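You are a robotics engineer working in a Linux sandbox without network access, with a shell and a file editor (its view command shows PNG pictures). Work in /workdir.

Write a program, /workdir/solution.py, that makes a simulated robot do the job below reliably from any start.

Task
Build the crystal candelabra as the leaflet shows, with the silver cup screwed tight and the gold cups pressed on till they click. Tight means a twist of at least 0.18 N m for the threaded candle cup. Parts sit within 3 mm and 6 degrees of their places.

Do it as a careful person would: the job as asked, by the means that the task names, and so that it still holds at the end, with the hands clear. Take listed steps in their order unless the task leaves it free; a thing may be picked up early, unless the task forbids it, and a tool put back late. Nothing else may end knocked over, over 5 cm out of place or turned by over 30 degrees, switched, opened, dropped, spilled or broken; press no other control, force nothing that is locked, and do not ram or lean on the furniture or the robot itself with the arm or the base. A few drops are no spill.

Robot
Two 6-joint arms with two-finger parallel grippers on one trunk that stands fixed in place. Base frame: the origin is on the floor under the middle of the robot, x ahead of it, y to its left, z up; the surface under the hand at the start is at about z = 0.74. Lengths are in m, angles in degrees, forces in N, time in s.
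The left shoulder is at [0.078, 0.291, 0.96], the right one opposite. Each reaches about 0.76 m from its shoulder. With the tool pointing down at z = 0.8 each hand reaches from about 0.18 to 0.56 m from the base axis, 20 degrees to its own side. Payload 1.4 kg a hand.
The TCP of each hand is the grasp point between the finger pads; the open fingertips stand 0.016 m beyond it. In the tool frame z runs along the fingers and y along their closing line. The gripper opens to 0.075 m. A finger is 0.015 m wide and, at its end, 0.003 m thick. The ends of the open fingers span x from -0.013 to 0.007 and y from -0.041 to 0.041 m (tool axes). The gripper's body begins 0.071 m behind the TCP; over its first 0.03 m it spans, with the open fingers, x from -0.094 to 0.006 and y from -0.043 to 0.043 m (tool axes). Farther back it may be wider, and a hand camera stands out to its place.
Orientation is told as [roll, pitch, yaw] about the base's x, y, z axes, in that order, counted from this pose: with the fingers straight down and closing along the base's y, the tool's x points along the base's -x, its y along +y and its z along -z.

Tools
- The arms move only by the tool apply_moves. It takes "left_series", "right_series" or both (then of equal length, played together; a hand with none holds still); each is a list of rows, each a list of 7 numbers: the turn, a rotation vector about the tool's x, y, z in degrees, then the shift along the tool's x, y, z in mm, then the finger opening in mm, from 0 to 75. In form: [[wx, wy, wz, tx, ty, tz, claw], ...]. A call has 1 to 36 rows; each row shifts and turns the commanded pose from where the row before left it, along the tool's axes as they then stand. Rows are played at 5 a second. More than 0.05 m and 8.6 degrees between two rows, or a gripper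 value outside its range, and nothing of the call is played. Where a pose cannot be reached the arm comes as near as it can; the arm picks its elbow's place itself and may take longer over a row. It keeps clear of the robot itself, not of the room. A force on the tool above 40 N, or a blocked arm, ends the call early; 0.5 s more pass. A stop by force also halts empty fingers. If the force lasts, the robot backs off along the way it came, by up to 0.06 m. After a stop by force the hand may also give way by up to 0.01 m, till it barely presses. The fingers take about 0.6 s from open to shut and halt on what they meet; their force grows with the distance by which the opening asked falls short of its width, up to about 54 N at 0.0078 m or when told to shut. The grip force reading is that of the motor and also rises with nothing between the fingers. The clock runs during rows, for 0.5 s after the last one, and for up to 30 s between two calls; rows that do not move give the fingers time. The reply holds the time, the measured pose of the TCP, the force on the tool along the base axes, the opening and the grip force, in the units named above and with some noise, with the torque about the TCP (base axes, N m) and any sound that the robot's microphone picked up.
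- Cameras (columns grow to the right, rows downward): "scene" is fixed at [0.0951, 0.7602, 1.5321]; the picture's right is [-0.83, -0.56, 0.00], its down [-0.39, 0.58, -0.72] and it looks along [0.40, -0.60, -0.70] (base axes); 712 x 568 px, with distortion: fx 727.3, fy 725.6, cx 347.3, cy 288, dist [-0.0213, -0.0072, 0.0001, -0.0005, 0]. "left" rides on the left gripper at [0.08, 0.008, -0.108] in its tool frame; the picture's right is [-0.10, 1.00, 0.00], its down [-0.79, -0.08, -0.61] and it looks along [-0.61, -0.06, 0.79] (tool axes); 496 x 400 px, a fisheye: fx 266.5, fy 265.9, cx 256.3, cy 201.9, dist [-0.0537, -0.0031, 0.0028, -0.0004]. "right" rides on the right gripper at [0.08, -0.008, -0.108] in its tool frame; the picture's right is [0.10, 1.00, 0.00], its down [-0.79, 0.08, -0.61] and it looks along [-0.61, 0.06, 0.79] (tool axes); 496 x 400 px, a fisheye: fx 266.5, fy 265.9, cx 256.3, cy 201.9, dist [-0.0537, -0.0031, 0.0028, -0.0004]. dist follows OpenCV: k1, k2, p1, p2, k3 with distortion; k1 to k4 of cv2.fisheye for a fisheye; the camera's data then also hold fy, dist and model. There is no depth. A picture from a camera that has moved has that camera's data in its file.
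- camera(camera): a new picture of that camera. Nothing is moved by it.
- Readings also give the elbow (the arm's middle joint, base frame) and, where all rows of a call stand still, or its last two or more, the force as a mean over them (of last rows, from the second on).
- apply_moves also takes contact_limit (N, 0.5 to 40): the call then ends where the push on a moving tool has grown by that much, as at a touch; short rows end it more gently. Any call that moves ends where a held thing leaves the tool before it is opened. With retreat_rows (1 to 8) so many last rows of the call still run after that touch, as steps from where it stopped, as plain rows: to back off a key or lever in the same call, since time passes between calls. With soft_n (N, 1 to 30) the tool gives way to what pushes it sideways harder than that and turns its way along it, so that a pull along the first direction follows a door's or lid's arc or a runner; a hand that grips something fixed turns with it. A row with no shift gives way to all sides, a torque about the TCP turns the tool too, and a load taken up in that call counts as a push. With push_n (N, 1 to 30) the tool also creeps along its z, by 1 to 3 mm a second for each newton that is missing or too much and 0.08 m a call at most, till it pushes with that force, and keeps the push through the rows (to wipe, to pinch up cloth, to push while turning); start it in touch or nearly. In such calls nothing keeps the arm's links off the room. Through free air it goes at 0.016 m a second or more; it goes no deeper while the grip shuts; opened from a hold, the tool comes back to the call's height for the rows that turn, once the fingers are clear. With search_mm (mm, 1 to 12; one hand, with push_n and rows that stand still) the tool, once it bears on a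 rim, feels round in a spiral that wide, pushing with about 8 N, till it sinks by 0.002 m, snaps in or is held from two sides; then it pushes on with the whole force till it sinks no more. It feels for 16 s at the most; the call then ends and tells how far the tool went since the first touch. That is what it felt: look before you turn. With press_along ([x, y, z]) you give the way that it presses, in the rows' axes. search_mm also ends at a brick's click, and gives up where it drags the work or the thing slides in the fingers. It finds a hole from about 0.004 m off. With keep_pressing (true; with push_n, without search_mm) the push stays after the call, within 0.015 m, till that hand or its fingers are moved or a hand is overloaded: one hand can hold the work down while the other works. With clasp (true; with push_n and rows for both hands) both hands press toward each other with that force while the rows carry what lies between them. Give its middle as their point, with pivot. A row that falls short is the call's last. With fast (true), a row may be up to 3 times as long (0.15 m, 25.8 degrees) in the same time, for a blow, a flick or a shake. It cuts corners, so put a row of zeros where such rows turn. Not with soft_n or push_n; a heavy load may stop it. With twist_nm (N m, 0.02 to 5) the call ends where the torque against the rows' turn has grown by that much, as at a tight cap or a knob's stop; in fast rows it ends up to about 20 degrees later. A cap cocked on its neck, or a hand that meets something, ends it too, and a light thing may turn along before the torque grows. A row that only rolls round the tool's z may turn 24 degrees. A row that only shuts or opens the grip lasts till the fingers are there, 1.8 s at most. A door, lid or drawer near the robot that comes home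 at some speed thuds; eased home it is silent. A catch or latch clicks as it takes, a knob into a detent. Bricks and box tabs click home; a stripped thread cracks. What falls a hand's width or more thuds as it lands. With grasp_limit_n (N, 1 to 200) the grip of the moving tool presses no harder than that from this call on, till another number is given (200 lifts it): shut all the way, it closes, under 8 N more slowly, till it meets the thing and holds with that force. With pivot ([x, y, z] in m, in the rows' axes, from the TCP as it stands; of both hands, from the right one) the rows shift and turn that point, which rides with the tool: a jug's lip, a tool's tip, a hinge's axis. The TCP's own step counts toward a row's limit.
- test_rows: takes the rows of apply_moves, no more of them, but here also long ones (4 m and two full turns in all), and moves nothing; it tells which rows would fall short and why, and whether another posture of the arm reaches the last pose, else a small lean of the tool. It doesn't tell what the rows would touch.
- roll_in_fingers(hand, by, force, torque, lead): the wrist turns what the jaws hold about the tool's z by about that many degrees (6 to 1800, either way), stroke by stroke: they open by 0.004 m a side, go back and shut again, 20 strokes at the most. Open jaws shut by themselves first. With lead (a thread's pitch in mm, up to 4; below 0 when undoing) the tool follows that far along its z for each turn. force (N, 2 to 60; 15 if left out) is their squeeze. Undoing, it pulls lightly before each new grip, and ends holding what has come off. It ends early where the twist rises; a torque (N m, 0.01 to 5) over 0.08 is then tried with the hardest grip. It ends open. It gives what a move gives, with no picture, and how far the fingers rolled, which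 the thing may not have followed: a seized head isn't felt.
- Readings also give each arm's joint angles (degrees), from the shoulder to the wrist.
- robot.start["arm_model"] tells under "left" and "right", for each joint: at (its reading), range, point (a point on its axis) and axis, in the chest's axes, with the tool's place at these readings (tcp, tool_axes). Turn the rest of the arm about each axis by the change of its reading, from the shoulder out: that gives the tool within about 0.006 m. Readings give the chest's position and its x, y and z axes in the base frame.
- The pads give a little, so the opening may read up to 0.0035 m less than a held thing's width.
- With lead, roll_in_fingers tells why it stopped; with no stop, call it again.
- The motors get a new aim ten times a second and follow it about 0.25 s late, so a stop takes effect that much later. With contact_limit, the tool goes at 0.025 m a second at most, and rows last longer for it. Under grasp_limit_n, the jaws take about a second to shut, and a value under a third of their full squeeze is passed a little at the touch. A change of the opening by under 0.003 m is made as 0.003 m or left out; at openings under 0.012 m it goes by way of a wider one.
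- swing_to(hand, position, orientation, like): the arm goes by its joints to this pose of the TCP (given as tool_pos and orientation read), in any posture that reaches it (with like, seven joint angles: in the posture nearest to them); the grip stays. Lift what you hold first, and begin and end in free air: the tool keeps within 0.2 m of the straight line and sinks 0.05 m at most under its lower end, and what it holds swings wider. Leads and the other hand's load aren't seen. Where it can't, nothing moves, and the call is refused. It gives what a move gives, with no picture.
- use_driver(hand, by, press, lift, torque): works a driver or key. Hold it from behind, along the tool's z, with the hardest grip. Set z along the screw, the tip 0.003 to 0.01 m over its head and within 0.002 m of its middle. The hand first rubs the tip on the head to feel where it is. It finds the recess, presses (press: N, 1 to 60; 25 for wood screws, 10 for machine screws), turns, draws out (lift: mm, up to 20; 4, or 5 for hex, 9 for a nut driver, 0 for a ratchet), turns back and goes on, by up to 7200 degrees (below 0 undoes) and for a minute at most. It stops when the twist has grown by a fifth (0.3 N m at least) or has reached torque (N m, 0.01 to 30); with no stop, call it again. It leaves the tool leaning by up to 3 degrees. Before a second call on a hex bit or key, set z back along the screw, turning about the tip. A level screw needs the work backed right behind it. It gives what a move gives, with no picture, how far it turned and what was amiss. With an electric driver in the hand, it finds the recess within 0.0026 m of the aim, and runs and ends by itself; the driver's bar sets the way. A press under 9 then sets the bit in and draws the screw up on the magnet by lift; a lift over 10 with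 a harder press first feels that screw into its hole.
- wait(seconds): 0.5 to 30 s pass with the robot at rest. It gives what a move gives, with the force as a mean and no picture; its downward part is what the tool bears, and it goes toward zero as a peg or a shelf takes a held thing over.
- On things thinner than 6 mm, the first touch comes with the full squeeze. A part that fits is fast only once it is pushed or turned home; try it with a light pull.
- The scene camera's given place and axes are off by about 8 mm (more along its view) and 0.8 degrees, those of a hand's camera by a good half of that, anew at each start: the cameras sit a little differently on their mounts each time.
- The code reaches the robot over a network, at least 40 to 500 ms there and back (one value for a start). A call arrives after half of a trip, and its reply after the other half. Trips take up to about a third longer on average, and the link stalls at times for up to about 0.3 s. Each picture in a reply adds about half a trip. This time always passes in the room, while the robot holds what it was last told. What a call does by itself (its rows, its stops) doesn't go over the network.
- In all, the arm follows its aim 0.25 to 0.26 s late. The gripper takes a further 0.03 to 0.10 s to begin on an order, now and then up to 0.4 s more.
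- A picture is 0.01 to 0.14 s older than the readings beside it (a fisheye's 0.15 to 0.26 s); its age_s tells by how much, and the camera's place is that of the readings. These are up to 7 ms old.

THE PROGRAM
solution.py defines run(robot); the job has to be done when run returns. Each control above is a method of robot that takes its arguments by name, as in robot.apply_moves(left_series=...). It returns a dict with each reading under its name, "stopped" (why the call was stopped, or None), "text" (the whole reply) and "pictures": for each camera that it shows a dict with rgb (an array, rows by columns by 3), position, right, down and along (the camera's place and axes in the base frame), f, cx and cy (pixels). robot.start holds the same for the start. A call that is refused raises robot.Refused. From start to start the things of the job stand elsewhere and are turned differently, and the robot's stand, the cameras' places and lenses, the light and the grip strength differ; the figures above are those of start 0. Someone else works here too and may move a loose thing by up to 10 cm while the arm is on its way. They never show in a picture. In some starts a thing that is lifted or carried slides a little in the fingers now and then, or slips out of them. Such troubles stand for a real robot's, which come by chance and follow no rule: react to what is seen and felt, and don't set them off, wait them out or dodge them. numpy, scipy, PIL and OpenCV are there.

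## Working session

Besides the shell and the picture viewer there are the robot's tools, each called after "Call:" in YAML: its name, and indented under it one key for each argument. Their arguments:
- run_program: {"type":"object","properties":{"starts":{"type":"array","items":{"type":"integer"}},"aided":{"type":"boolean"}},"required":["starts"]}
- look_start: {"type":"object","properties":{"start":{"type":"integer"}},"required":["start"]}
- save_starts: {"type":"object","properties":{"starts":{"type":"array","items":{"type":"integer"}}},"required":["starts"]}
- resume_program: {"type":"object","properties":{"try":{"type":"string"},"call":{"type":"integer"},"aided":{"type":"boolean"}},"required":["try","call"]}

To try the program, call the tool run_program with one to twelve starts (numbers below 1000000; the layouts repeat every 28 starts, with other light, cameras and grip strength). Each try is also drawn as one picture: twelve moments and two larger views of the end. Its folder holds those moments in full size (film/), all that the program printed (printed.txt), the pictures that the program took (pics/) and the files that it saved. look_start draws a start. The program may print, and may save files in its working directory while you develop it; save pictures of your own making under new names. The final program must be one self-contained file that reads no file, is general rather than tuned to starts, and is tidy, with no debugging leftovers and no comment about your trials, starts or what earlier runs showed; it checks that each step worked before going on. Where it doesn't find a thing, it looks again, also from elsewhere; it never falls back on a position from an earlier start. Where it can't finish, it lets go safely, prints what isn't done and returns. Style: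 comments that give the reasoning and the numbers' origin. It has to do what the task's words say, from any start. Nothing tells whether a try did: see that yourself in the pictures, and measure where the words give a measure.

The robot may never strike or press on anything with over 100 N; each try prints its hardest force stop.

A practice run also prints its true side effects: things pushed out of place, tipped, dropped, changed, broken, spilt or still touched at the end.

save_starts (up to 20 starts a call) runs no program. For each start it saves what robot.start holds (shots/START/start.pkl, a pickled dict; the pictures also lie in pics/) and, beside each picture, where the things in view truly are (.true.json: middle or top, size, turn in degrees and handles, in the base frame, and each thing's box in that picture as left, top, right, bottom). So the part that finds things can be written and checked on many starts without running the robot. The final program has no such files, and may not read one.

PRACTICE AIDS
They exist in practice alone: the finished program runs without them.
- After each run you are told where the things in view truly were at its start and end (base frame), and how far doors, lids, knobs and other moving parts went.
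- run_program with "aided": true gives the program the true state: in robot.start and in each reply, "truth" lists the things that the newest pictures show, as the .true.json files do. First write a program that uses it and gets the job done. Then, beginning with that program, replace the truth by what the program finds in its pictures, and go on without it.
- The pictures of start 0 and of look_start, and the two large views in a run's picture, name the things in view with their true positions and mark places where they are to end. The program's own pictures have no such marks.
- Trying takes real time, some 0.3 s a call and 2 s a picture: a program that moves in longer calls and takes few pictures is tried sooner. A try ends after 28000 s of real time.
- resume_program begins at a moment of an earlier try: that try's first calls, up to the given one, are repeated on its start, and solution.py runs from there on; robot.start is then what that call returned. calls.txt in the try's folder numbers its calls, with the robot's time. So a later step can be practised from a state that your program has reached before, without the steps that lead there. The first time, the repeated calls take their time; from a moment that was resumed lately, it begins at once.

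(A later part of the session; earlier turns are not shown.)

```bash
cd /workdir && sed -n 2395,2410p solution.py; sed -n 2690,2760p solution.py; head -5 runs/069_start1024/calls.txt; grep -n "twist_nm" runs/069_start1024/calls.txt | tail -8 | cut -c1-300
```

```text
# How far the fingers should lean from a part's axis when they seat it, and within how much (degrees): enough
# for the camera to see the part's lower end and for the wrist to stay within its range, but no more.
PITCHES = {FOOT: (36, 12), DROP: (15, 60), GOLD_CUP: (20, 20), SILVER_CUP: (20, 25), CANDLE: (45, 25)}
PLAY = {DROP: 1.5, CANDLE: 0.8}  # how near to its seat's middle a part is brought before it enters (mm); else 0.6
HANDOVER = 1.5  # what it costs to pass a part to the other hand
THREAD, NOTCH = 1.25 * MM, 7.5 * DEG  # the rod's pitch, and the steps in which the silver cup is turned
SCREWED = UP * 158.5 * MM  # where it bears on the dish
# The twist (N m) that has to be read at two notches in a row: 0.18 is asked for, and the joints' friction
# adds 0.1 or so. At 0.5 the foot turns on the table, which spares the thread.
TIGHT = 0.29
FROM_ABOVE = square_grip(HOLDS[SILVER_CUP][0], 0, (-2, 2), 0.0)  # the grip in which it is turned
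OFF_CUP = FROM_ABOVE.width + 14 * MM  # the opening at which the fingers swing back round it


class Seat:
    """Where a part belongs on its host (mm, host's frame), and the height at which it first engages."""
        self.back_off(arm)
        if not cup.fast:
            raise Trouble("the gold cup does not click")

    def screw(self, cup):
        """Run the silver cup down its thread stroke by stroke, then tighten it."""
        obstacles = self.obstacles(but=[cup])
        ranges = [(arm, stroke_range(arm, cup, obstacles)) for arm in self.arms.values()]
        arm, tools = max(ranges, key=lambda choice: len(choice[1].p))
        if (count := len(tools.p)) < 5:
            raise Trouble("no hand has room to turn the silver cup")
        above = arm.joints(tools[:, None].shifted(UP * np.array([[32], [16]]) * MM))
        at = entry = int(np.argmin(strain(arm, above).sum(1) + 0.01 * np.arange(count)))  # where it can come and go
        self.park(arm.other)
        arm.claw = OFF_CUP
        self.travel(arm, above[at, 0])
        self.see_build([self.picture(arm)])
        tools = tools.shifted(cup.pose.p - (tools[0] @ FROM_ABOVE.tool.inv()).p)
        arm.approach(tools[at], UP * 32 * MM, 6 * MM)

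        def turn_to(index, gripping=False, **options):
            """Turn the hand about the cup, and follow its thread down if gripping it; returns why that was stopped."""
            nonlocal at, tools
            steps = np.linspace(at, index, abs(index - at) + 1).astype(int)
            sinking = np.minimum((steps - at) * gripping * THREAD * NOTCH / (2 * math.pi), cup.place[2] - SCREWED[2])
            line = arm.command(arm.joints(tools[steps].shifted(-UP * sinking[:, None])), NO_LOAD)
            stopped = arm.play([line[k] for k in [*range(len(steps)), -1, -1]], **options)
            at = int(np.argmin(norm(tools.R[:, :, 0] - arm.tool.R[:, 0]))) if stopped else index
            sunk = UP * sinking[np.argmin(np.abs(steps - at))]
            tools, cup.place, cup.pose = tools.shifted(-sunk), cup.place - sunk, cup.pose.shifted(-sunk)
            return stopped

        def regrip(index, force):
            arm.relax()
            arm.set_claw(OFF_CUP)
            turn_to(index)
            arm.set_claw(0, grasp_limit_n=force)
            if abs(arm.gap - FROM_ABOVE.width) > 5 * MM:
                raise Trouble(f"the fingers shut to {arm.gap / MM:.1f} mm on the silver cup")

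        # It takes about 3.3 turns. Where the twist rises, it is tried notch by notch with the hardest grip.
        for _ in range(math.ceil(7 * 2 * math.pi / NOTCH / (count - 1))):
            regrip(0, 30)
            if turn_to(count - 1, True, twist_nm=0.12):
                regrip(max(0, count // 2 - 8), 200)
                twists = [0]
                while at < count - 1 and not turn_to(at + 1, True):
                    twists.append(arm.reading("ft_torque")[2])
                    if min(twists[-2:]) > TIGHT:
                        print(f"The twist on the silver cup reads {twists[-1]:.2f} N m.")
                        arm.relax()
                        arm.set_claw(OFF_CUP)
                        turn_to(entry)
                        return self.back_off(arm)
        raise Trouble("the silver cup does not get tight")

    def tighten(self, cup):
        """Screw the silver cup on, and see that it has come down onto the dish."""
        self.screw(cup)
        seat = Seat(SILVER_CUP, cup.host, SCREWED / MM, ROD_TOP)
        _, off = self.locate(cup, seat, self.view_build(cup))
        cup.host, cup.built, cup.place = seat.host, True, seat.place
        if off[2] > 2.5 * MM:  # two turns short, which is more than the cameras can be wrong by
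            cup.place = seat.place + UP * min(off[2], 4 * MM)
            raise Trouble("the silver cup is tight before it is down")
        cup.fast = True


def stroke_range(arm, cup, obstacles):
    """The longest run of tool poses round the cup, clockwise from above, that an arm can pass through."""
    tools = Pose(about(2, np.arange(32, -32, -1) * NOTCH), cup.pose.p) @ FROM_ABOVE.tool
1 2.8 s apply_moves
2 4.4 s apply_moves
3 5.7 s wait
4 6.0 s camera
5 8.8 s apply_moves
```

```bash
cd /workdir && ls runs | wc -l; grep -l -i -E "twist|torque" runs/*/printed.txt | wc -l; grep -i -E "twist|torque|notch" runs/*/printed.txt | grep -v "The twist on the silver cup reads" | cut -c1-220 | awk -F: '{c[$1]++; if (c[$1]<=14) print}' | head -150
```

```text
216
128
runs/003_start0/printed.txt:left_ft_torque: [0.02, 0.04, -0.01]
runs/003_start0/printed.txt:right_ft_torque: [0.0, -0.05, -0.01]
runs/003_start0/printed.txt:dict_keys(['stopped', 'text', 't', 'left_tool_pos', 'left_orientation', 'left_contact_force', 'left_ft_torque', 'left_finger_gap', 'left_grasp_force', 'left_joint angles', 'left_elbow', 'right
runs/003_start0/printed.txt:left_ft_torque: [0.0, -0.04, -0.02]
runs/003_start0/printed.txt:right_ft_torque: [0.0, 0.0, 0.0]
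runs/003_start0/printed.txt:left_ft_torque: [0.0, 0.05, 0.07]
runs/003_start0/printed.txt:right_ft_torque: [-0.01, -0.02, 0.03]
runs/003_start0/printed.txt:left_ft_torque: [-0.04, -0.01, 0.04]
runs/003_start0/printed.txt:right_ft_torque: [0.02, 0.01, -0.04]
runs/007_start0/printed.txt:left_ft_torque: [-0.01, -0.01, -0.02]
runs/007_start0/printed.txt:right_ft_torque: [-0.04, 0.0, -0.01]
runs/023_start0/printed.txt:left_ft_torque: [0.0, -0.01, 0.0]
runs/024_start0/printed.txt:   [357] apply_moves: stopped in row 30 (left hand): the torque grew by the amount asked; the commanded pose is now the measured one
runs/024_start0/printed.txt:== checkpoint twist at call 357 t=669.1
runs/027_start0/printed.txt:   [365] apply_moves: stopped in row 3 (left hand): the torque grew by the amount asked; the commanded pose is now the measured one
runs/027_start0/printed.txt:   twist 0.22: lag [-0.4   2.22  0.69] jlag [-0.08  0.3  -0.6   0.73  0.24  2.13] tau [0. 0. 0. 0.] F [ 1.  -1.   1.3] gap 27.2
runs/027_start0/printed.txt:   twist 0.33: lag [-0.48  2.26  0.92] jlag [-0.15  0.35 -0.72  0.85  0.24  2.66] tau [0. 0. 0. 0.] F [-3.9  1.6  0.7] gap 27.2
runs/027_start0/printed.txt:   twist 0.39: lag [-0.31  2.62  1.03] jlag [-0.16  0.17 -0.46  0.66  0.2   3.26] tau [0. 0. 0. 0.] F [-3.5  2.4  0.8] gap 27.2
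runs/037_start0/printed.txt:   [528] apply_moves: stopped in row 25 (left hand): the torque grew by the amount asked; the commanded pose is now the measured one
runs/037_start0/printed.txt:   twist 0.17 11 32 0.15917187500000005 1.7426284431410766
runs/037_start0/printed.txt:   twist 0.25 12 32 0.15914583333333338 2.4583266314516328
runs/037_start0/printed.txt:   twist 0.17 13 32 0.1591197916666667 2.2230109050545517
runs/037_start0/printed.txt:   twist 0.04 14 32 0.15909375000000003 1.3065234165402397
runs/037_start0/printed.txt:   twist 0.28 15 32 0.15906770833333336 2.848113826547192
runs/037_start0/printed.txt:   twist 0.4 16 32 0.1590416666666667 3.3332999455553143
runs/038_start1/printed.txt:   [642] apply_moves: stopped in row 25 (left hand): the torque grew by the amount asked; the commanded pose is now the measured one
runs/038_start1/printed.txt:   twist 0.15 9 32 0.15914583333333338 1.7085345066123434
runs/038_start1/printed.txt:   twist 0.19 10 32 0.1591197916666667 2.3178457240525656
runs/038_start1/printed.txt:   twist 0.25 11 32 0.15909375000000003 2.281316442937344
runs/038_start1/printed.txt:   twist 0.33 12 32 0.15906770833333336 3.017130706060618
runs/038_start1/printed.txt:   twist 0.44 13 32 0.1590416666666667 3.813581621095386
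runs/038_start1/printed.txt:   twist 0.56 14 32 0.15901562500000002 4.070536516466136
runs/038_start2/printed.txt:   twist 0.08 9 32 0.1596145833333334 1.4125179414741387
runs/038_start2/printed.txt:   twist 0.06 10 32 0.15958854166666672 0.8784118934478388
runs/038_start2/printed.txt:   twist 0.03 11 32 0.15956250000000005 0.97205536762716
runs/038_start2/printed.txt:   twist 0.03 12 32 0.15953645833333338 1.1371333255890332
runs/038_start2/printed.txt:   twist 0.09 13 32 0.1595104166666667 0.7876002948490755
runs/038_start2/printed.txt:   twist 0.07 14 32 0.15948437500000004 0.8542498279424682
runs/038_start2/printed.txt:   twist 0.09 15 32 0.15945833333333337 0.7498519606149396
runs/038_start2/printed.txt:   twist 0.05 16 32 0.1594322916666667 0.9314192593576024
runs/038_start2/printed.txt:   twist 0.01 17 32 0.15940625000000003 0.7887996160849537
runs/038_start2/printed.txt:   twist 0.0 18 32 0.15938020833333336 0.7787291718599416
runs/038_start2/printed.txt:   twist 0.06 19 32 0.15935416666666669 0.9069322365311474
runs/038_start2/printed.txt:   twist 0.02 20 32 0.15932812500000001 0.7673793810665201
runs/038_start2/printed.txt:   twist 0.01 21 32 0.15930208333333334 0.8090507827431936
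runs/038_start2/printed.txt:   twist 0.02 22 32 0.15927604166666667 0.8645193772649512
runs/038_start3/printed.txt:   [563] apply_moves: stopped in row 25 (left hand): the torque grew by the amount asked; the commanded pose is now the measured one
runs/038_start3/printed.txt:   twist 0.06 9 32 0.15914583333333338 1.5662921849728277
runs/038_start3/printed.txt:   twist 0.11 10 32 0.1591197916666667 1.789956342958856
runs/038_start3/printed.txt:   twist 0.13 11 32 0.15909375000000003 1.9488160431373414
runs/038_start3/printed.txt:   twist 0.21 12 32 0.15906770833333336 2.1084175092120008
runs/038_start3/printed.txt:   twist 0.26 13 32 0.1590416666666667 2.437886735741119
runs/038_start3/printed.txt:   twist 0.37 14 32 0.15901562500000002 3.055688341319526
runs/038_start3/printed.txt:   twist 0.46 15 32 0.15898958333333335 3.3584519621327176
runs/038_start4/printed.txt:   [600] apply_moves: stopped in row 24 (left hand): the torque grew by the amount asked; the commanded pose is now the measured one
runs/038_start4/printed.txt:   twist 0.16 9 32 0.15917187500000005 1.9198659037890473
runs/038_start4/printed.txt:   twist 0.16 10 32 0.15914583333333338 2.047087572366592
runs/038_start4/printed.txt:   twist 0.25 11 32 0.1591197916666667 2.424629639940335
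runs/038_start4/printed.txt:   twist 0.37 12 32 0.15909375000000003 2.930717619077609
runs/038_start4/printed.txt:   twist 0.49 13 32 0.15906770833333336 3.5485519614430436
runs/039_start10/printed.txt:   [653] apply_moves: stopped in row 24 (left hand): the torque grew by the amount asked; the commanded pose is now the measured one
runs/039_start10/printed.txt:   twist 0.13 9 32 0.15917187500000005 1.7720619128807231
runs/039_start10/printed.txt:   twist 0.19 10 32 0.15914583333333338 1.9017291276767403
runs/039_start10/printed.txt:   twist 0.23 11 32 0.1591197916666667 1.9774246261417192
runs/039_start10/printed.txt:   twist 0.31 12 32 0.15909375000000003 2.7265697074664526
runs/039_start10/printed.txt:   twist 0.29 13 32 0.15906770833333336 2.351276161135142
runs/039_start10/printed.txt:   twist 0.35 14 32 0.1590416666666667 2.562156258635055
runs/039_start10/printed.txt:   twist 0.44 15 32 0.15901562500000002 3.3870707170291787
runs/039_start5/printed.txt:   [551] apply_moves: stopped in row 24 (right hand): the torque grew by the amount asked; the commanded pose is now the measured one
runs/039_start5/printed.txt:   twist 0.07 9 32 0.15917187500000005 1.2390799663114314
runs/039_start5/printed.txt:   twist 0.14 10 32 0.15914583333333338 1.4949823868805354
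runs/039_start5/printed.txt:   twist 0.17 11 32 0.1591197916666667 1.8811718848723433
runs/039_start5/printed.txt:   twist 0.24 12 32 0.15909375000000003 2.3344518917465233
runs/039_start5/printed.txt:   twist 0.3 13 32 0.15906770833333336 2.6890626514311444
runs/039_start5/printed.txt:   twist 0.4 14 32 0.1590416666666667 3.2662995037544116
runs/039_start6/printed.txt:   [529] apply_moves: stopped in row 23 (left hand): the torque grew by the amount asked; the commanded pose is now the measured one
runs/039_start6/printed.txt:   twist 0.16 9 32 0.15919791666666672 2.2809274624174543
runs/039_start6/printed.txt:   twist 0.22 10 32 0.15917187500000005 2.689194903419234
runs/039_start6/printed.txt:   twist 0.25 11 32 0.15914583333333338 2.5662159040559014
runs/039_start6/printed.txt:   twist 0.36 12 32 0.1591197916666667 3.3997024291354117
runs/039_start6/printed.txt:   twist 0.45 13 32 0.15909375000000003 3.8806255747815377
runs/039_start7/printed.txt:   [635] apply_moves: stopped in row 23 (left hand): the torque grew by the amount asked; the commanded pose is now the measured one
runs/039_start7/printed.txt:   twist 0.15 9 32 0.15919791666666672 2.120081272727078
runs/039_start7/printed.txt:   twist 0.25 10 32 0.15917187500000005 2.6385662334907263
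runs/039_start7/printed.txt:   twist 0.34 11 32 0.15914583333333338 3.1309934116749467
runs/039_start7/printed.txt:   twist 0.39 12 32 0.1591197916666667 2.9844920873433654
runs/039_start8/printed.txt:   [567] apply_moves: stopped in row 24 (left hand): the torque grew by the amount asked; the commanded pose is now the measured one
runs/039_start8/printed.txt:   twist 0.08 9 32 0.15917187500000005 1.7735655349895871
runs/039_start8/printed.txt:   twist 0.14 10 32 0.15914583333333338 1.9121555447205019
runs/039_start8/printed.txt:   twist 0.19 11 32 0.1591197916666667 2.6647588930629333
runs/039_start8/printed.txt:   twist 0.27 12 32 0.15909375000000003 2.7445845176703245
runs/039_start8/printed.txt:   twist 0.38 13 32 0.15906770833333336 3.19482995704521
runs/039_start8/printed.txt:   twist 0.43 14 32 0.1590416666666667 3.6231463752089565
runs/039_start9/printed.txt:   [522] apply_moves: stopped in row 25 (right hand): the torque grew by the amount asked; the commanded pose is now the measured one
runs/039_start9/printed.txt:   twist 0.15 9 32 0.15914583333333338 2.085166485230497
runs/039_start9/printed.txt:   twist 0.27 10 32 0.1591197916666667 2.128312092811352
runs/039_start9/printed.txt:   twist 0.3 11 32 0.15909375000000003 2.7356265679006486
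runs/039_start9/printed.txt:   twist 0.32 12 32 0.15906770833333336 2.998224621398309
runs/041_start11/printed.txt:   [843] apply_moves: stopped in row 24 (left hand): the torque grew by the amount asked; the commanded pose is now the measured one
runs/041_start11/printed.txt:   twist 0.18 9 32 0.15917187500000005 2.4813260175962086
runs/041_start11/printed.txt:   twist 0.27 10 32 0.15914583333333338 2.36576473787046
runs/041_start11/printed.txt:   twist 0.33 11 32 0.1591197916666667 3.068792806450269
runs/041_start11/printed.txt:   twist 0.38 12 32 0.15909375000000003 2.9510659754192914
runs/041_start13/printed.txt:   [693] apply_moves: stopped in row 24 (left hand): the torque grew by the amount asked; the commanded pose is now the measured one
runs/041_start13/printed.txt:   twist 0.14 9 32 0.15917187500000005 1.672369097776429
runs/041_start13/printed.txt:   twist 0.17 10 32 0.15914583333333338 2.1770055427089545
runs/041_start13/printed.txt:   twist 0.28 11 32 0.1591197916666667 2.5797534185701068
runs/041_start13/printed.txt:   twist 0.42 12 32 0.15909375000000003 3.0961027439078173
runs/041_start13/printed.txt:   twist 0.53 13 32 0.15906770833333336 3.5458420263956185
runs/041_start15/printed.txt:   [686] apply_moves: stopped in row 26 (right hand): the torque grew by the amount asked; the commanded pose is now the measured one
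runs/041_start15/printed.txt:   twist 0.15 9 32 0.15911979166666673 2.0228979382965244
runs/041_start15/printed.txt:   twist 0.22 10 32 0.15909375000000006 2.313796958549654
runs/041_start15/printed.txt:   twist 0.28 11 32 0.1590677083333334 2.525695632787739
runs/041_start15/printed.txt:   twist 0.38 12 32 0.15904166666666672 3.0658663801426203
runs/041_start15/printed.txt:   twist 0.51 13 32 0.15901562500000005 3.5722544659406865
runs/041_start16/printed.txt:   [721] apply_moves: stopped in row 29 (left hand): the torque grew by the amount asked; the commanded pose is now the measured one
runs/041_start16/printed.txt:   twist 0.11 9 32 0.15904166666666672 1.7134329687671388
runs/041_start16/printed.txt:   twist 0.15 10 32 0.15901562500000005 2.351365305781475
runs/041_start16/printed.txt:   twist 0.16 11 32 0.15898958333333338 2.599862109270461
runs/041_start16/printed.txt:   twist 0.25 12 32 0.1589635416666667 2.799465691722805
runs/041_start16/printed.txt:   twist 0.42 13 32 0.15893750000000004 3.4490853986108365
runs/041_start16/printed.txt:   twist 0.49 14 32 0.15891145833333337 3.807657046888037
runs/045_start11/printed.txt:   [718] apply_moves: stopped in row 25 (left hand): the torque grew by the amount asked; the commanded pose is now the measured one
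runs/045_start11/printed.txt:   twist 0.07 9 32 0.15914583333333338 2.4487822288051597
runs/045_start11/printed.txt:   twist 0.14 10 32 0.1591197916666667 2.4237669775616375
runs/045_start11/printed.txt:   twist 0.27 11 32 0.15909375000000003 2.892274336438427
runs/045_start11/printed.txt:   twist 0.34 12 32 0.15906770833333336 3.0283071999003237
runs/045_start11/printed.txt:   twist 0.42 13 32 0.1590416666666667 3.9161881790775035
runs/045_start12/printed.txt:   [793] apply_moves: stops so far: 1, the hardest at 40 N | stopped in row 28 (right hand): the torque grew by the amount asked; the commanded pose is now the measured one
runs/045_start12/printed.txt:   twist 0.18 8 31 0.15917187499999996 1.528587854572937
runs/045_start12/printed.txt:   twist 0.26 9 31 0.1591458333333333 2.374447647299854
runs/045_start12/printed.txt:   twist 0.34 10 31 0.15911979166666662 2.617069828762957
runs/045_start12/printed.txt:   twist 0.48 11 31 0.15909374999999995 3.3368922630766793
runs/045_start14/printed.txt:   [666] apply_moves: stopped in row 29 (left hand): the torque grew by the amount asked; the commanded pose is now the measured one
runs/045_start14/printed.txt:   twist 0.15 8 31 0.15917187499999996 1.8815767033094235
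runs/045_start14/printed.txt:   twist 0.1 9 31 0.1591458333333333 2.130132487969918
runs/045_start14/printed.txt:   twist 0.29 10 31 0.15911979166666662 2.7601064971912788
runs/045_start14/printed.txt:   twist 0.36 11 31 0.15909374999999995 3.072120224648087
runs/045_start14/printed.txt:   twist 0.46 12 31 0.15906770833333328 3.7828597265865254
runs/046_start17/printed.txt:   [669] apply_moves: stopped in row 24 (left hand): the torque grew by the amount asked; the commanded pose is now the measured one
runs/046_start17/printed.txt:   twist 0.19 9 32 0.15917187500000005 2.1173254364927376
runs/046_start17/printed.txt:   twist 0.13 10 32 0.15914583333333338 2.0002504583755094
runs/046_start17/printed.txt:   twist 0.22 11 32 0.1591197916666667 2.4750472077998227
runs/046_start17/printed.txt:   twist 0.32 12 32 0.15909375000000003 3.0025425823800846
runs/046_start17/printed.txt:   twist 0.41 13 32 0.15906770833333336 3.465458491759619
runs/046_start18/printed.txt:   [710] apply_moves: stopped in row 29 (left hand): the torque grew by the amount asked; the commanded pose is now the measured one
runs/046_start18/printed.txt:   twist 0.15 8 31 0.1591458333333333 1.9644329582088305
runs/046_start18/printed.txt:   twist 0.26 9 31 0.15911979166666662 2.3901787339629927
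runs/046_start18/printed.txt:   twist 0.27 10 31 0.15909374999999995 3.1779357448843117
runs/046_start18/printed.txt:   twist 0.38 11 31 0.15906770833333328 3.5875417602284467
```

```bash
cd /workdir && cat tmp/build.sh; ls src; cat src/x_dev.py | head -120; grep -H "The twist on the silver cup reads" runs/*/printed.txt | sed -e 's/runs\///' -e 's/\/printed.txt:The twist on the silver cup reads//' | awk '{printf "%s %s | ", $1, $2} NR%5==0 {print ""}'
```

```text
#!/bin/bash
# build.sh [extra files...]: solution.py = numbered modules + extras
cd /workdir && python3 - "$@" <<'PY'
import glob,sys
text='\n\n\n'.join(open(f).read().strip('\n') for f in sorted(glob.glob('src/[0-9]*.py'))+sys.argv[1:])+'\n'
compile(text,'s','exec');open('solution.py','w').write(text)
PY
00_head.py
10_kin.py
20_cam.py
30_shapes.py
32_parts.py
40_fit.py
45_calib.py
47_chart.py
50_motion.py
55_grips.py
60_rig.py
62_survey.py
64_handle.py
66_seat.py
70_build.py
x_base.py
x_dev.py

# ---------------- development harness (never part of the final program) ----------------
import pickle, os, time, traceback
np.set_printoptions(precision=2,suppress=True,linewidth=170)
SHAPES={s.name:s for s in COLOURS}
class Counted:
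    def __init__(s,robot,n=0): s.r,s.n,s.start,s.pics,s.spent=robot,n,robot.start,[],0.
    def __getattr__(s,name):
        if name=='Refused': return s.r.Refused
        def f(**kw):
            t=time.time();r=getattr(s.r,name)(**kw);s.n+=1;s.spent+=time.time()-t
            if name!='camera' and name!='test_rows':
                extra=[l for l in r['text'].split('\n') if not l.startswith(('t:','left_','right_','chest','left joints','right joints'))]
                if extra: print(f'   [{s.n}] {name}:',' | '.join(extra))
            return r
        return f
def P2(p): return None if p is None else (p.R,p.p)
def snapshot(rig,**more):
    allp=rig.parts+rig.lost+[r for p in rig.lost for r,_ in p.riders]
    ix=lambda p:None if p is None else allp.index(p)
    def enc(p):
        return dict(host=ix(p.host),built=p.built,place=p.place,fast=p.fast,score=p.score,misses=p.misses,home=p.home and (P2(p.home[0]),ix(p.home[1])),riders=[(ix(r),P2(q)) for r,q in p.riders] if p in rig.lost else [])
    return dict(n=rig.robot.n,parts=[(p.shape.name,P2(p.pose),enc(p)) for p in allp],counts=(len(rig.parts),len(rig.lost)),clutter=rig.clutter,barred=np.packbits(rig.barred) if np.ndim(rig.barred) else None,
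        ghost=[(b.shape.name,P2(b.pose)) for b in getattr(rig,'ghost',[])],build={k:ix(p) for k,p in getattr(rig,'build',{}).items()},
        arms={h:dict(err=a.model.errors,aim=P2(a.aim),claw=a.claw,load=a.load,held=ix(a.held),in_hand=P2(a.in_hand),width=a.width,g=a.held and (P2(a.grip.tool),)+tuple(a.grip)[1:]) for h,a in rig.arms.items()},reading={k:v for k,v in rig.reading.items() if k not in('pictures','truth')},**more)
def restore(rig,d):
    allp=[]
    for n,p,v in d['parts']: allp.append(Part(SHAPES[n],p and Pose(*p)));vars(allp[-1]).update(v)
    at=lambda i:None if i is None else allp[i]
    for p in allp: p.host=at(p.host);p.home=p.home and (Pose(*p.home[0]),at(p.home[1]));p.riders=[(at(i),Pose(*q)) for i,q in p.riders]
    a,b=d.get('counts',(len(allp),0));rig.parts,rig.lost=allp[:a],allp[a:a+b]
    if 'counts' not in d:
        for p in allp:
            if p.shape is CANDLE: p.host=[q for q in allp if q.shape is CANDLE_BLOCK][0]
    if d.get('barred') is not None: rig.barred=np.unpackbits(d['barred'])[:Chart.CELLS[...,0].size].reshape(Chart.CELLS.shape[:2])>0
    rig.clutter=d['clutter'];rig.ghost=[Body(SHAPES[n],Pose(*p)) for n,p in d.get('ghost',[])];B=d.get('build',[]);rig.build={k:at(i) for k,i in (B.items() if isinstance(B,dict) else enumerate(B))}
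    for k,p in rig.build.items():
        if k and p.place is None: p.place=np.array(STEPS[k][2])*MM
    if 'reading' in d: rig.reading=d['reading']
    for h,a in rig.arms.items():
        e=d['arms'][h];a.model.set(e['err'])
        if 'aim' in e:
            a.aim,a.claw,a.load=Pose(*e['aim']),e['claw'],e['load']
            if e['held'] is not None and 'g' in e: a.held=at(e['held']);a.in_hand=Pose(*e['in_hand']);a.width=e['width'];a.grip=Grip(Pose(*e['g'][0]),*e['g'][1:])
    rig.robot.n=d.get('n',0)
def checkpoint(rig,name,**more):
    pickle.dump(snapshot(rig,**more),open(f'ck_{name}.pkl','wb'));print(f'== checkpoint {name} at call {rig.robot.n} t={rig.reading["t"]}')
def overlay(p,bodies,others=(),size=400,zoom=None,centre=None,gain=1.3,draw=True):
    c=p.project(bodies[0].middle if centre is None else centre)
    r=zoom or min(150,max(14,1.25*bodies[0].shape.radius*p.focal[0]/norm(bodies[0].middle-p.camera.p)))
    k=size/(2*r);M=np.array([[-k,0,size/2+k*c[0]],[0,-k,size/2+k*c[1]]])
    im=cv2.warpAffine(np.clip(p.rgb*gain,0,255).astype('u1'),M,(size,size),flags=cv2.INTER_CUBIC)
    if draw:
        pts,t,w=visible_edges(bodies,p,list(others))
        for x in p.project(pts)@M[:,:2].T+M[:,2]: cv2.circle(im,(int(x[0]*8),int(x[1]*8)),5,(0,255,0),-1,cv2.LINE_AA,3)
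    return im
DEV={'n':0,'rig':None}
_picture=Rig.picture
def picture(self,arm):
    self.rest()
    data=self.robot.camera(camera=arm.hand)['pictures'][arm.hand]
    p=Picture(data,arm.model,arm.gap,arm.other.bodies(),arm.load);p.place(arm.nudge);p.n=self.robot.n;DEV['rig']=self
    os.makedirs('raw',exist_ok=True)
    d=snapshot(self,data=data,hand=arm.hand);d['clutter']=d['barred']=None
    pickle.dump(d,open(f'raw/{p.n:04d}.pkl','wb'))
    return p
Rig.picture=picture
_fit=fit
def fit(guesses,pictures,others=(),**kw):
    _fit(guesses,pictures,others,**kw);out=np.zeros((len(pictures),6))
    if DEV['rig'] is not None and len(pictures)<=3 and not DEV.get('quiet'):
        os.makedirs('dbg',exist_ok=True)
        print(f'   fit@{[p.n for p in pictures]}','; '.join(f"{g.bodies[0].shape.name} s={g.score:.2f} n={g.seen:.0f} d={(g.free@g.state)[3:]/MM} r={(g.free@g.state)[:3]/DEG}" for g in guesses))
        for p,nu in zip(pictures,out):
            keep=p.camera;p.camera=Pose(turn(-nu[:3])@keep.R,keep.p-nu[3:])
            im=overlay(p,[b for g in guesses for b in g.bodies],others,size=320,zoom=None if len(guesses)==1 else 65 if guesses[-1].within<1 else 170);p.camera=keep
            cv2.putText(im,f'{p.n} {p.hand[0]} '+' '.join(f'{g.score:.2f}' for g in guesses),(3,14),0,.5,(255,255,0),1,cv2.LINE_AA)
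            DEV['n']+=1;cv2.imwrite(f'dbg/{p.n:04d}_{DEV["n"]:03d}.jpg',im[:,:,::-1],[1,93])
    return out

def angle_between(a,b): return np.arctan2(norm(np.cross(a,b)),(a*b).sum(-1))
def jlag(a): return (inverse(a.model.stated,a.aim)-inverse(a.model.stated,a.command(a.q,a.load)))/DEG
def tell(a,tag): print(f'   {tag}: lag',a.lag[3:]/MM,'jlag',jlag(a),'tau',load_torque(a.model.base,a.q,a.load)[1:5],'F',a.reading('contact_force'),'gap',round(a.gap/MM,1))

def wrap_method(cls,name,before=None,after=None):
    f=getattr(cls,name)
    def g(self,*a,**k):
        if before: before(self,*a,**k)
        r=f(self,*a,**k)
        if after: after(self,r,*a,**k)
        return r
    setattr(cls,name,g)
def say(rig,*a): print(f'[{rig.robot.n}]',*a)
def rs(r): return f"{r.part} at {r.part.middle[:2]} {r.arm.hand} cost {r.cost:.1f} pitch {r.grip.pitch} z{r.grip.place[2]/MM:.0f} spot {r.grip.spot[::2]/MM} lean {np.arccos(-r.tool.axis[2])/DEG:.0f} lift {r.lift/MM:.1f}"
wrap_method(Handler,'take',lambda s,r:say(s,'TAKE',rs(r)))
wrap_method(Handler,'close_on',None,lambda s,r,a,p,g:say(s,'closed',r,round(a.gap/MM,1),'lag',a.lag[3:]/MM))
wrap_method(Handler,'draw_block',lambda s,b,sh:say(s,'DRAWBLOCK',b.pose.p/MM,sh/MM),lambda s,r,b,sh:say(s,'drawn',r,b.pose.p/MM,b.pose.R[:,0]))
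wrap_method(Handler,'hand_over',lambda s,*a:say(s,'HANDOVER'))
wrap_method(Handler,'set_down',lambda s,a,*x,**k:say(s,'SETDOWN',a.held),lambda s,r,a,*x,**k:say(s,'set down',a.tool.p))
wrap_method(Surveyor,'look_near',lambda s,spot:say(s,'LOOKNEAR',spot,[str(p) for p in s.lost]),lambda s,r,spot:say(s,'still lost',[str(p) for p in s.lost]))
wrap_method(Surveyor,'look_round',lambda s:say(s,'LOOKROUND',[str(p) for p in s.lost]))
wrap_method(Rig,'regain',None,lambda s,r,p,pose,host=None:s.robot.n>79 and say(s,'regain',p,p.middle,p.pose.axis,round(p.score,2)))
wrap_method(Fitter,'lower',None,lambda s,r,a,d,step:say(s,f'lower {d/MM:.1f} short {r/MM:.1f} lag',a.lag[3:]/MM,'z',round((a.held.pose.p[2]-TABLE)/MM,1)))
wrap_method(Fitter,'line_up',lambda s,a,seat,aside:say(s,'line_up',a.hand,aside/MM),lambda s,r,a,seat,aside:say(s,'lined',(a.held.pose.p-r.pose@seat.mouth)/MM,'tilt',round(angle_between(a.held.pose.axis,UP)/DEG,1)))
wrap_method(Fitter,'locate',None,lambda s,r,p,seat,pics:say(s,'locate',p,round(r[0],2),r[1]/MM,round(angle_between(p.pose.axis,UP)/DEG,1)))
wrap_method(Fitter,'has_given_way',None,lambda s,r,a:say(s,'GIVENWAY' if r else 'entered',a.held,round(a.held.score,2)))
_disp=displacement
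def displacement(b,p,o):
    r=_disp(b,p,o)
    if r.any(): builtins.print(f'   [{p.n}] displaced',p.hand,r/MM)
    return r
wrap_method(Fitter,'sits',None,lambda s,r,p,seat,pics:r or say(s,'NOTSEATED',p))
wrap_method(Builder,'recover',lambda s,keep:say(s,'RECOVER',keep))
wrap_method(Builder,'do_step',lambda s,k:print('#####',k,STEPS[k][0].name),lambda s,r,k:checkpoint(s,f'{k+1:02d}'))
wrap_method(Builder,'inspect',lambda s:say(s,'INSPECT'))
wrap_method(Builder,'choose_site',lambda s:(checkpoint(s,'00'),print('found',' '.join(f'{p.shape.name[:4]}{p.score:.2f}' for p in s.parts),'lost',[str(p) for p in s.lost])))
def _stock(s,pics): DEV['quiet']=1
wrap_method(Surveyor,'take_stock',_stock,lambda s,r,p:DEV.update(quiet=0))
wrap_method(Surveyor,'seek',_stock,lambda s,r,p:DEV.update(quiet=0))
CK=open('/workdir/tmp/CK').read().strip()
062_start1000 0.48 | 062_start1001 0.44 | 062_start1002 0.36 | 062_start1003 0.49 | 062_start1004 0.53 | 
062_start1005 0.44 | 062_start1006 0.45 | 063_start1008 0.43 | 063_start1009 0.42 | 063_start1010 0.44 | 
063_start1011 0.39 | 063_start1012 0.44 | 063_start1013 0.46 | 064_start1007 0.54 | 064_start1014 0.50 | 
064_start1015 0.45 | 064_start1018 0.57 | 064_start1019 0.47 | 069_start1020 0.52 | 069_start1021 0.40 | 
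069_start1022 0.41 | 069_start1023 0.47 | 069_start1024 0.30 | 069_start1025 0.41 | 069_start1026 0.43 | 
070_start1027 0.39 | 070_start1028 0.40 | 070_start1029 0.33 | 070_start1030 0.43 | 070_start1031 0.51 | 
070_start1032 0.39 | 070_start1033 0.41 | 071_start1034 0.53 | 071_start1035 0.49 | 071_start1036 0.33 | 
071_start1037 0.38 | 071_start1038 0.55 | 071_start1039 0.37 | 071_start1040 0.50 | 072_start1041 0.50 | 
072_start1042 0.58 | 072_start1043 0.50 | 072_start1044 0.52 | 072_start1045 0.41 | 072_start1046 0.31 | 
072_start1047 0.42 | 
```

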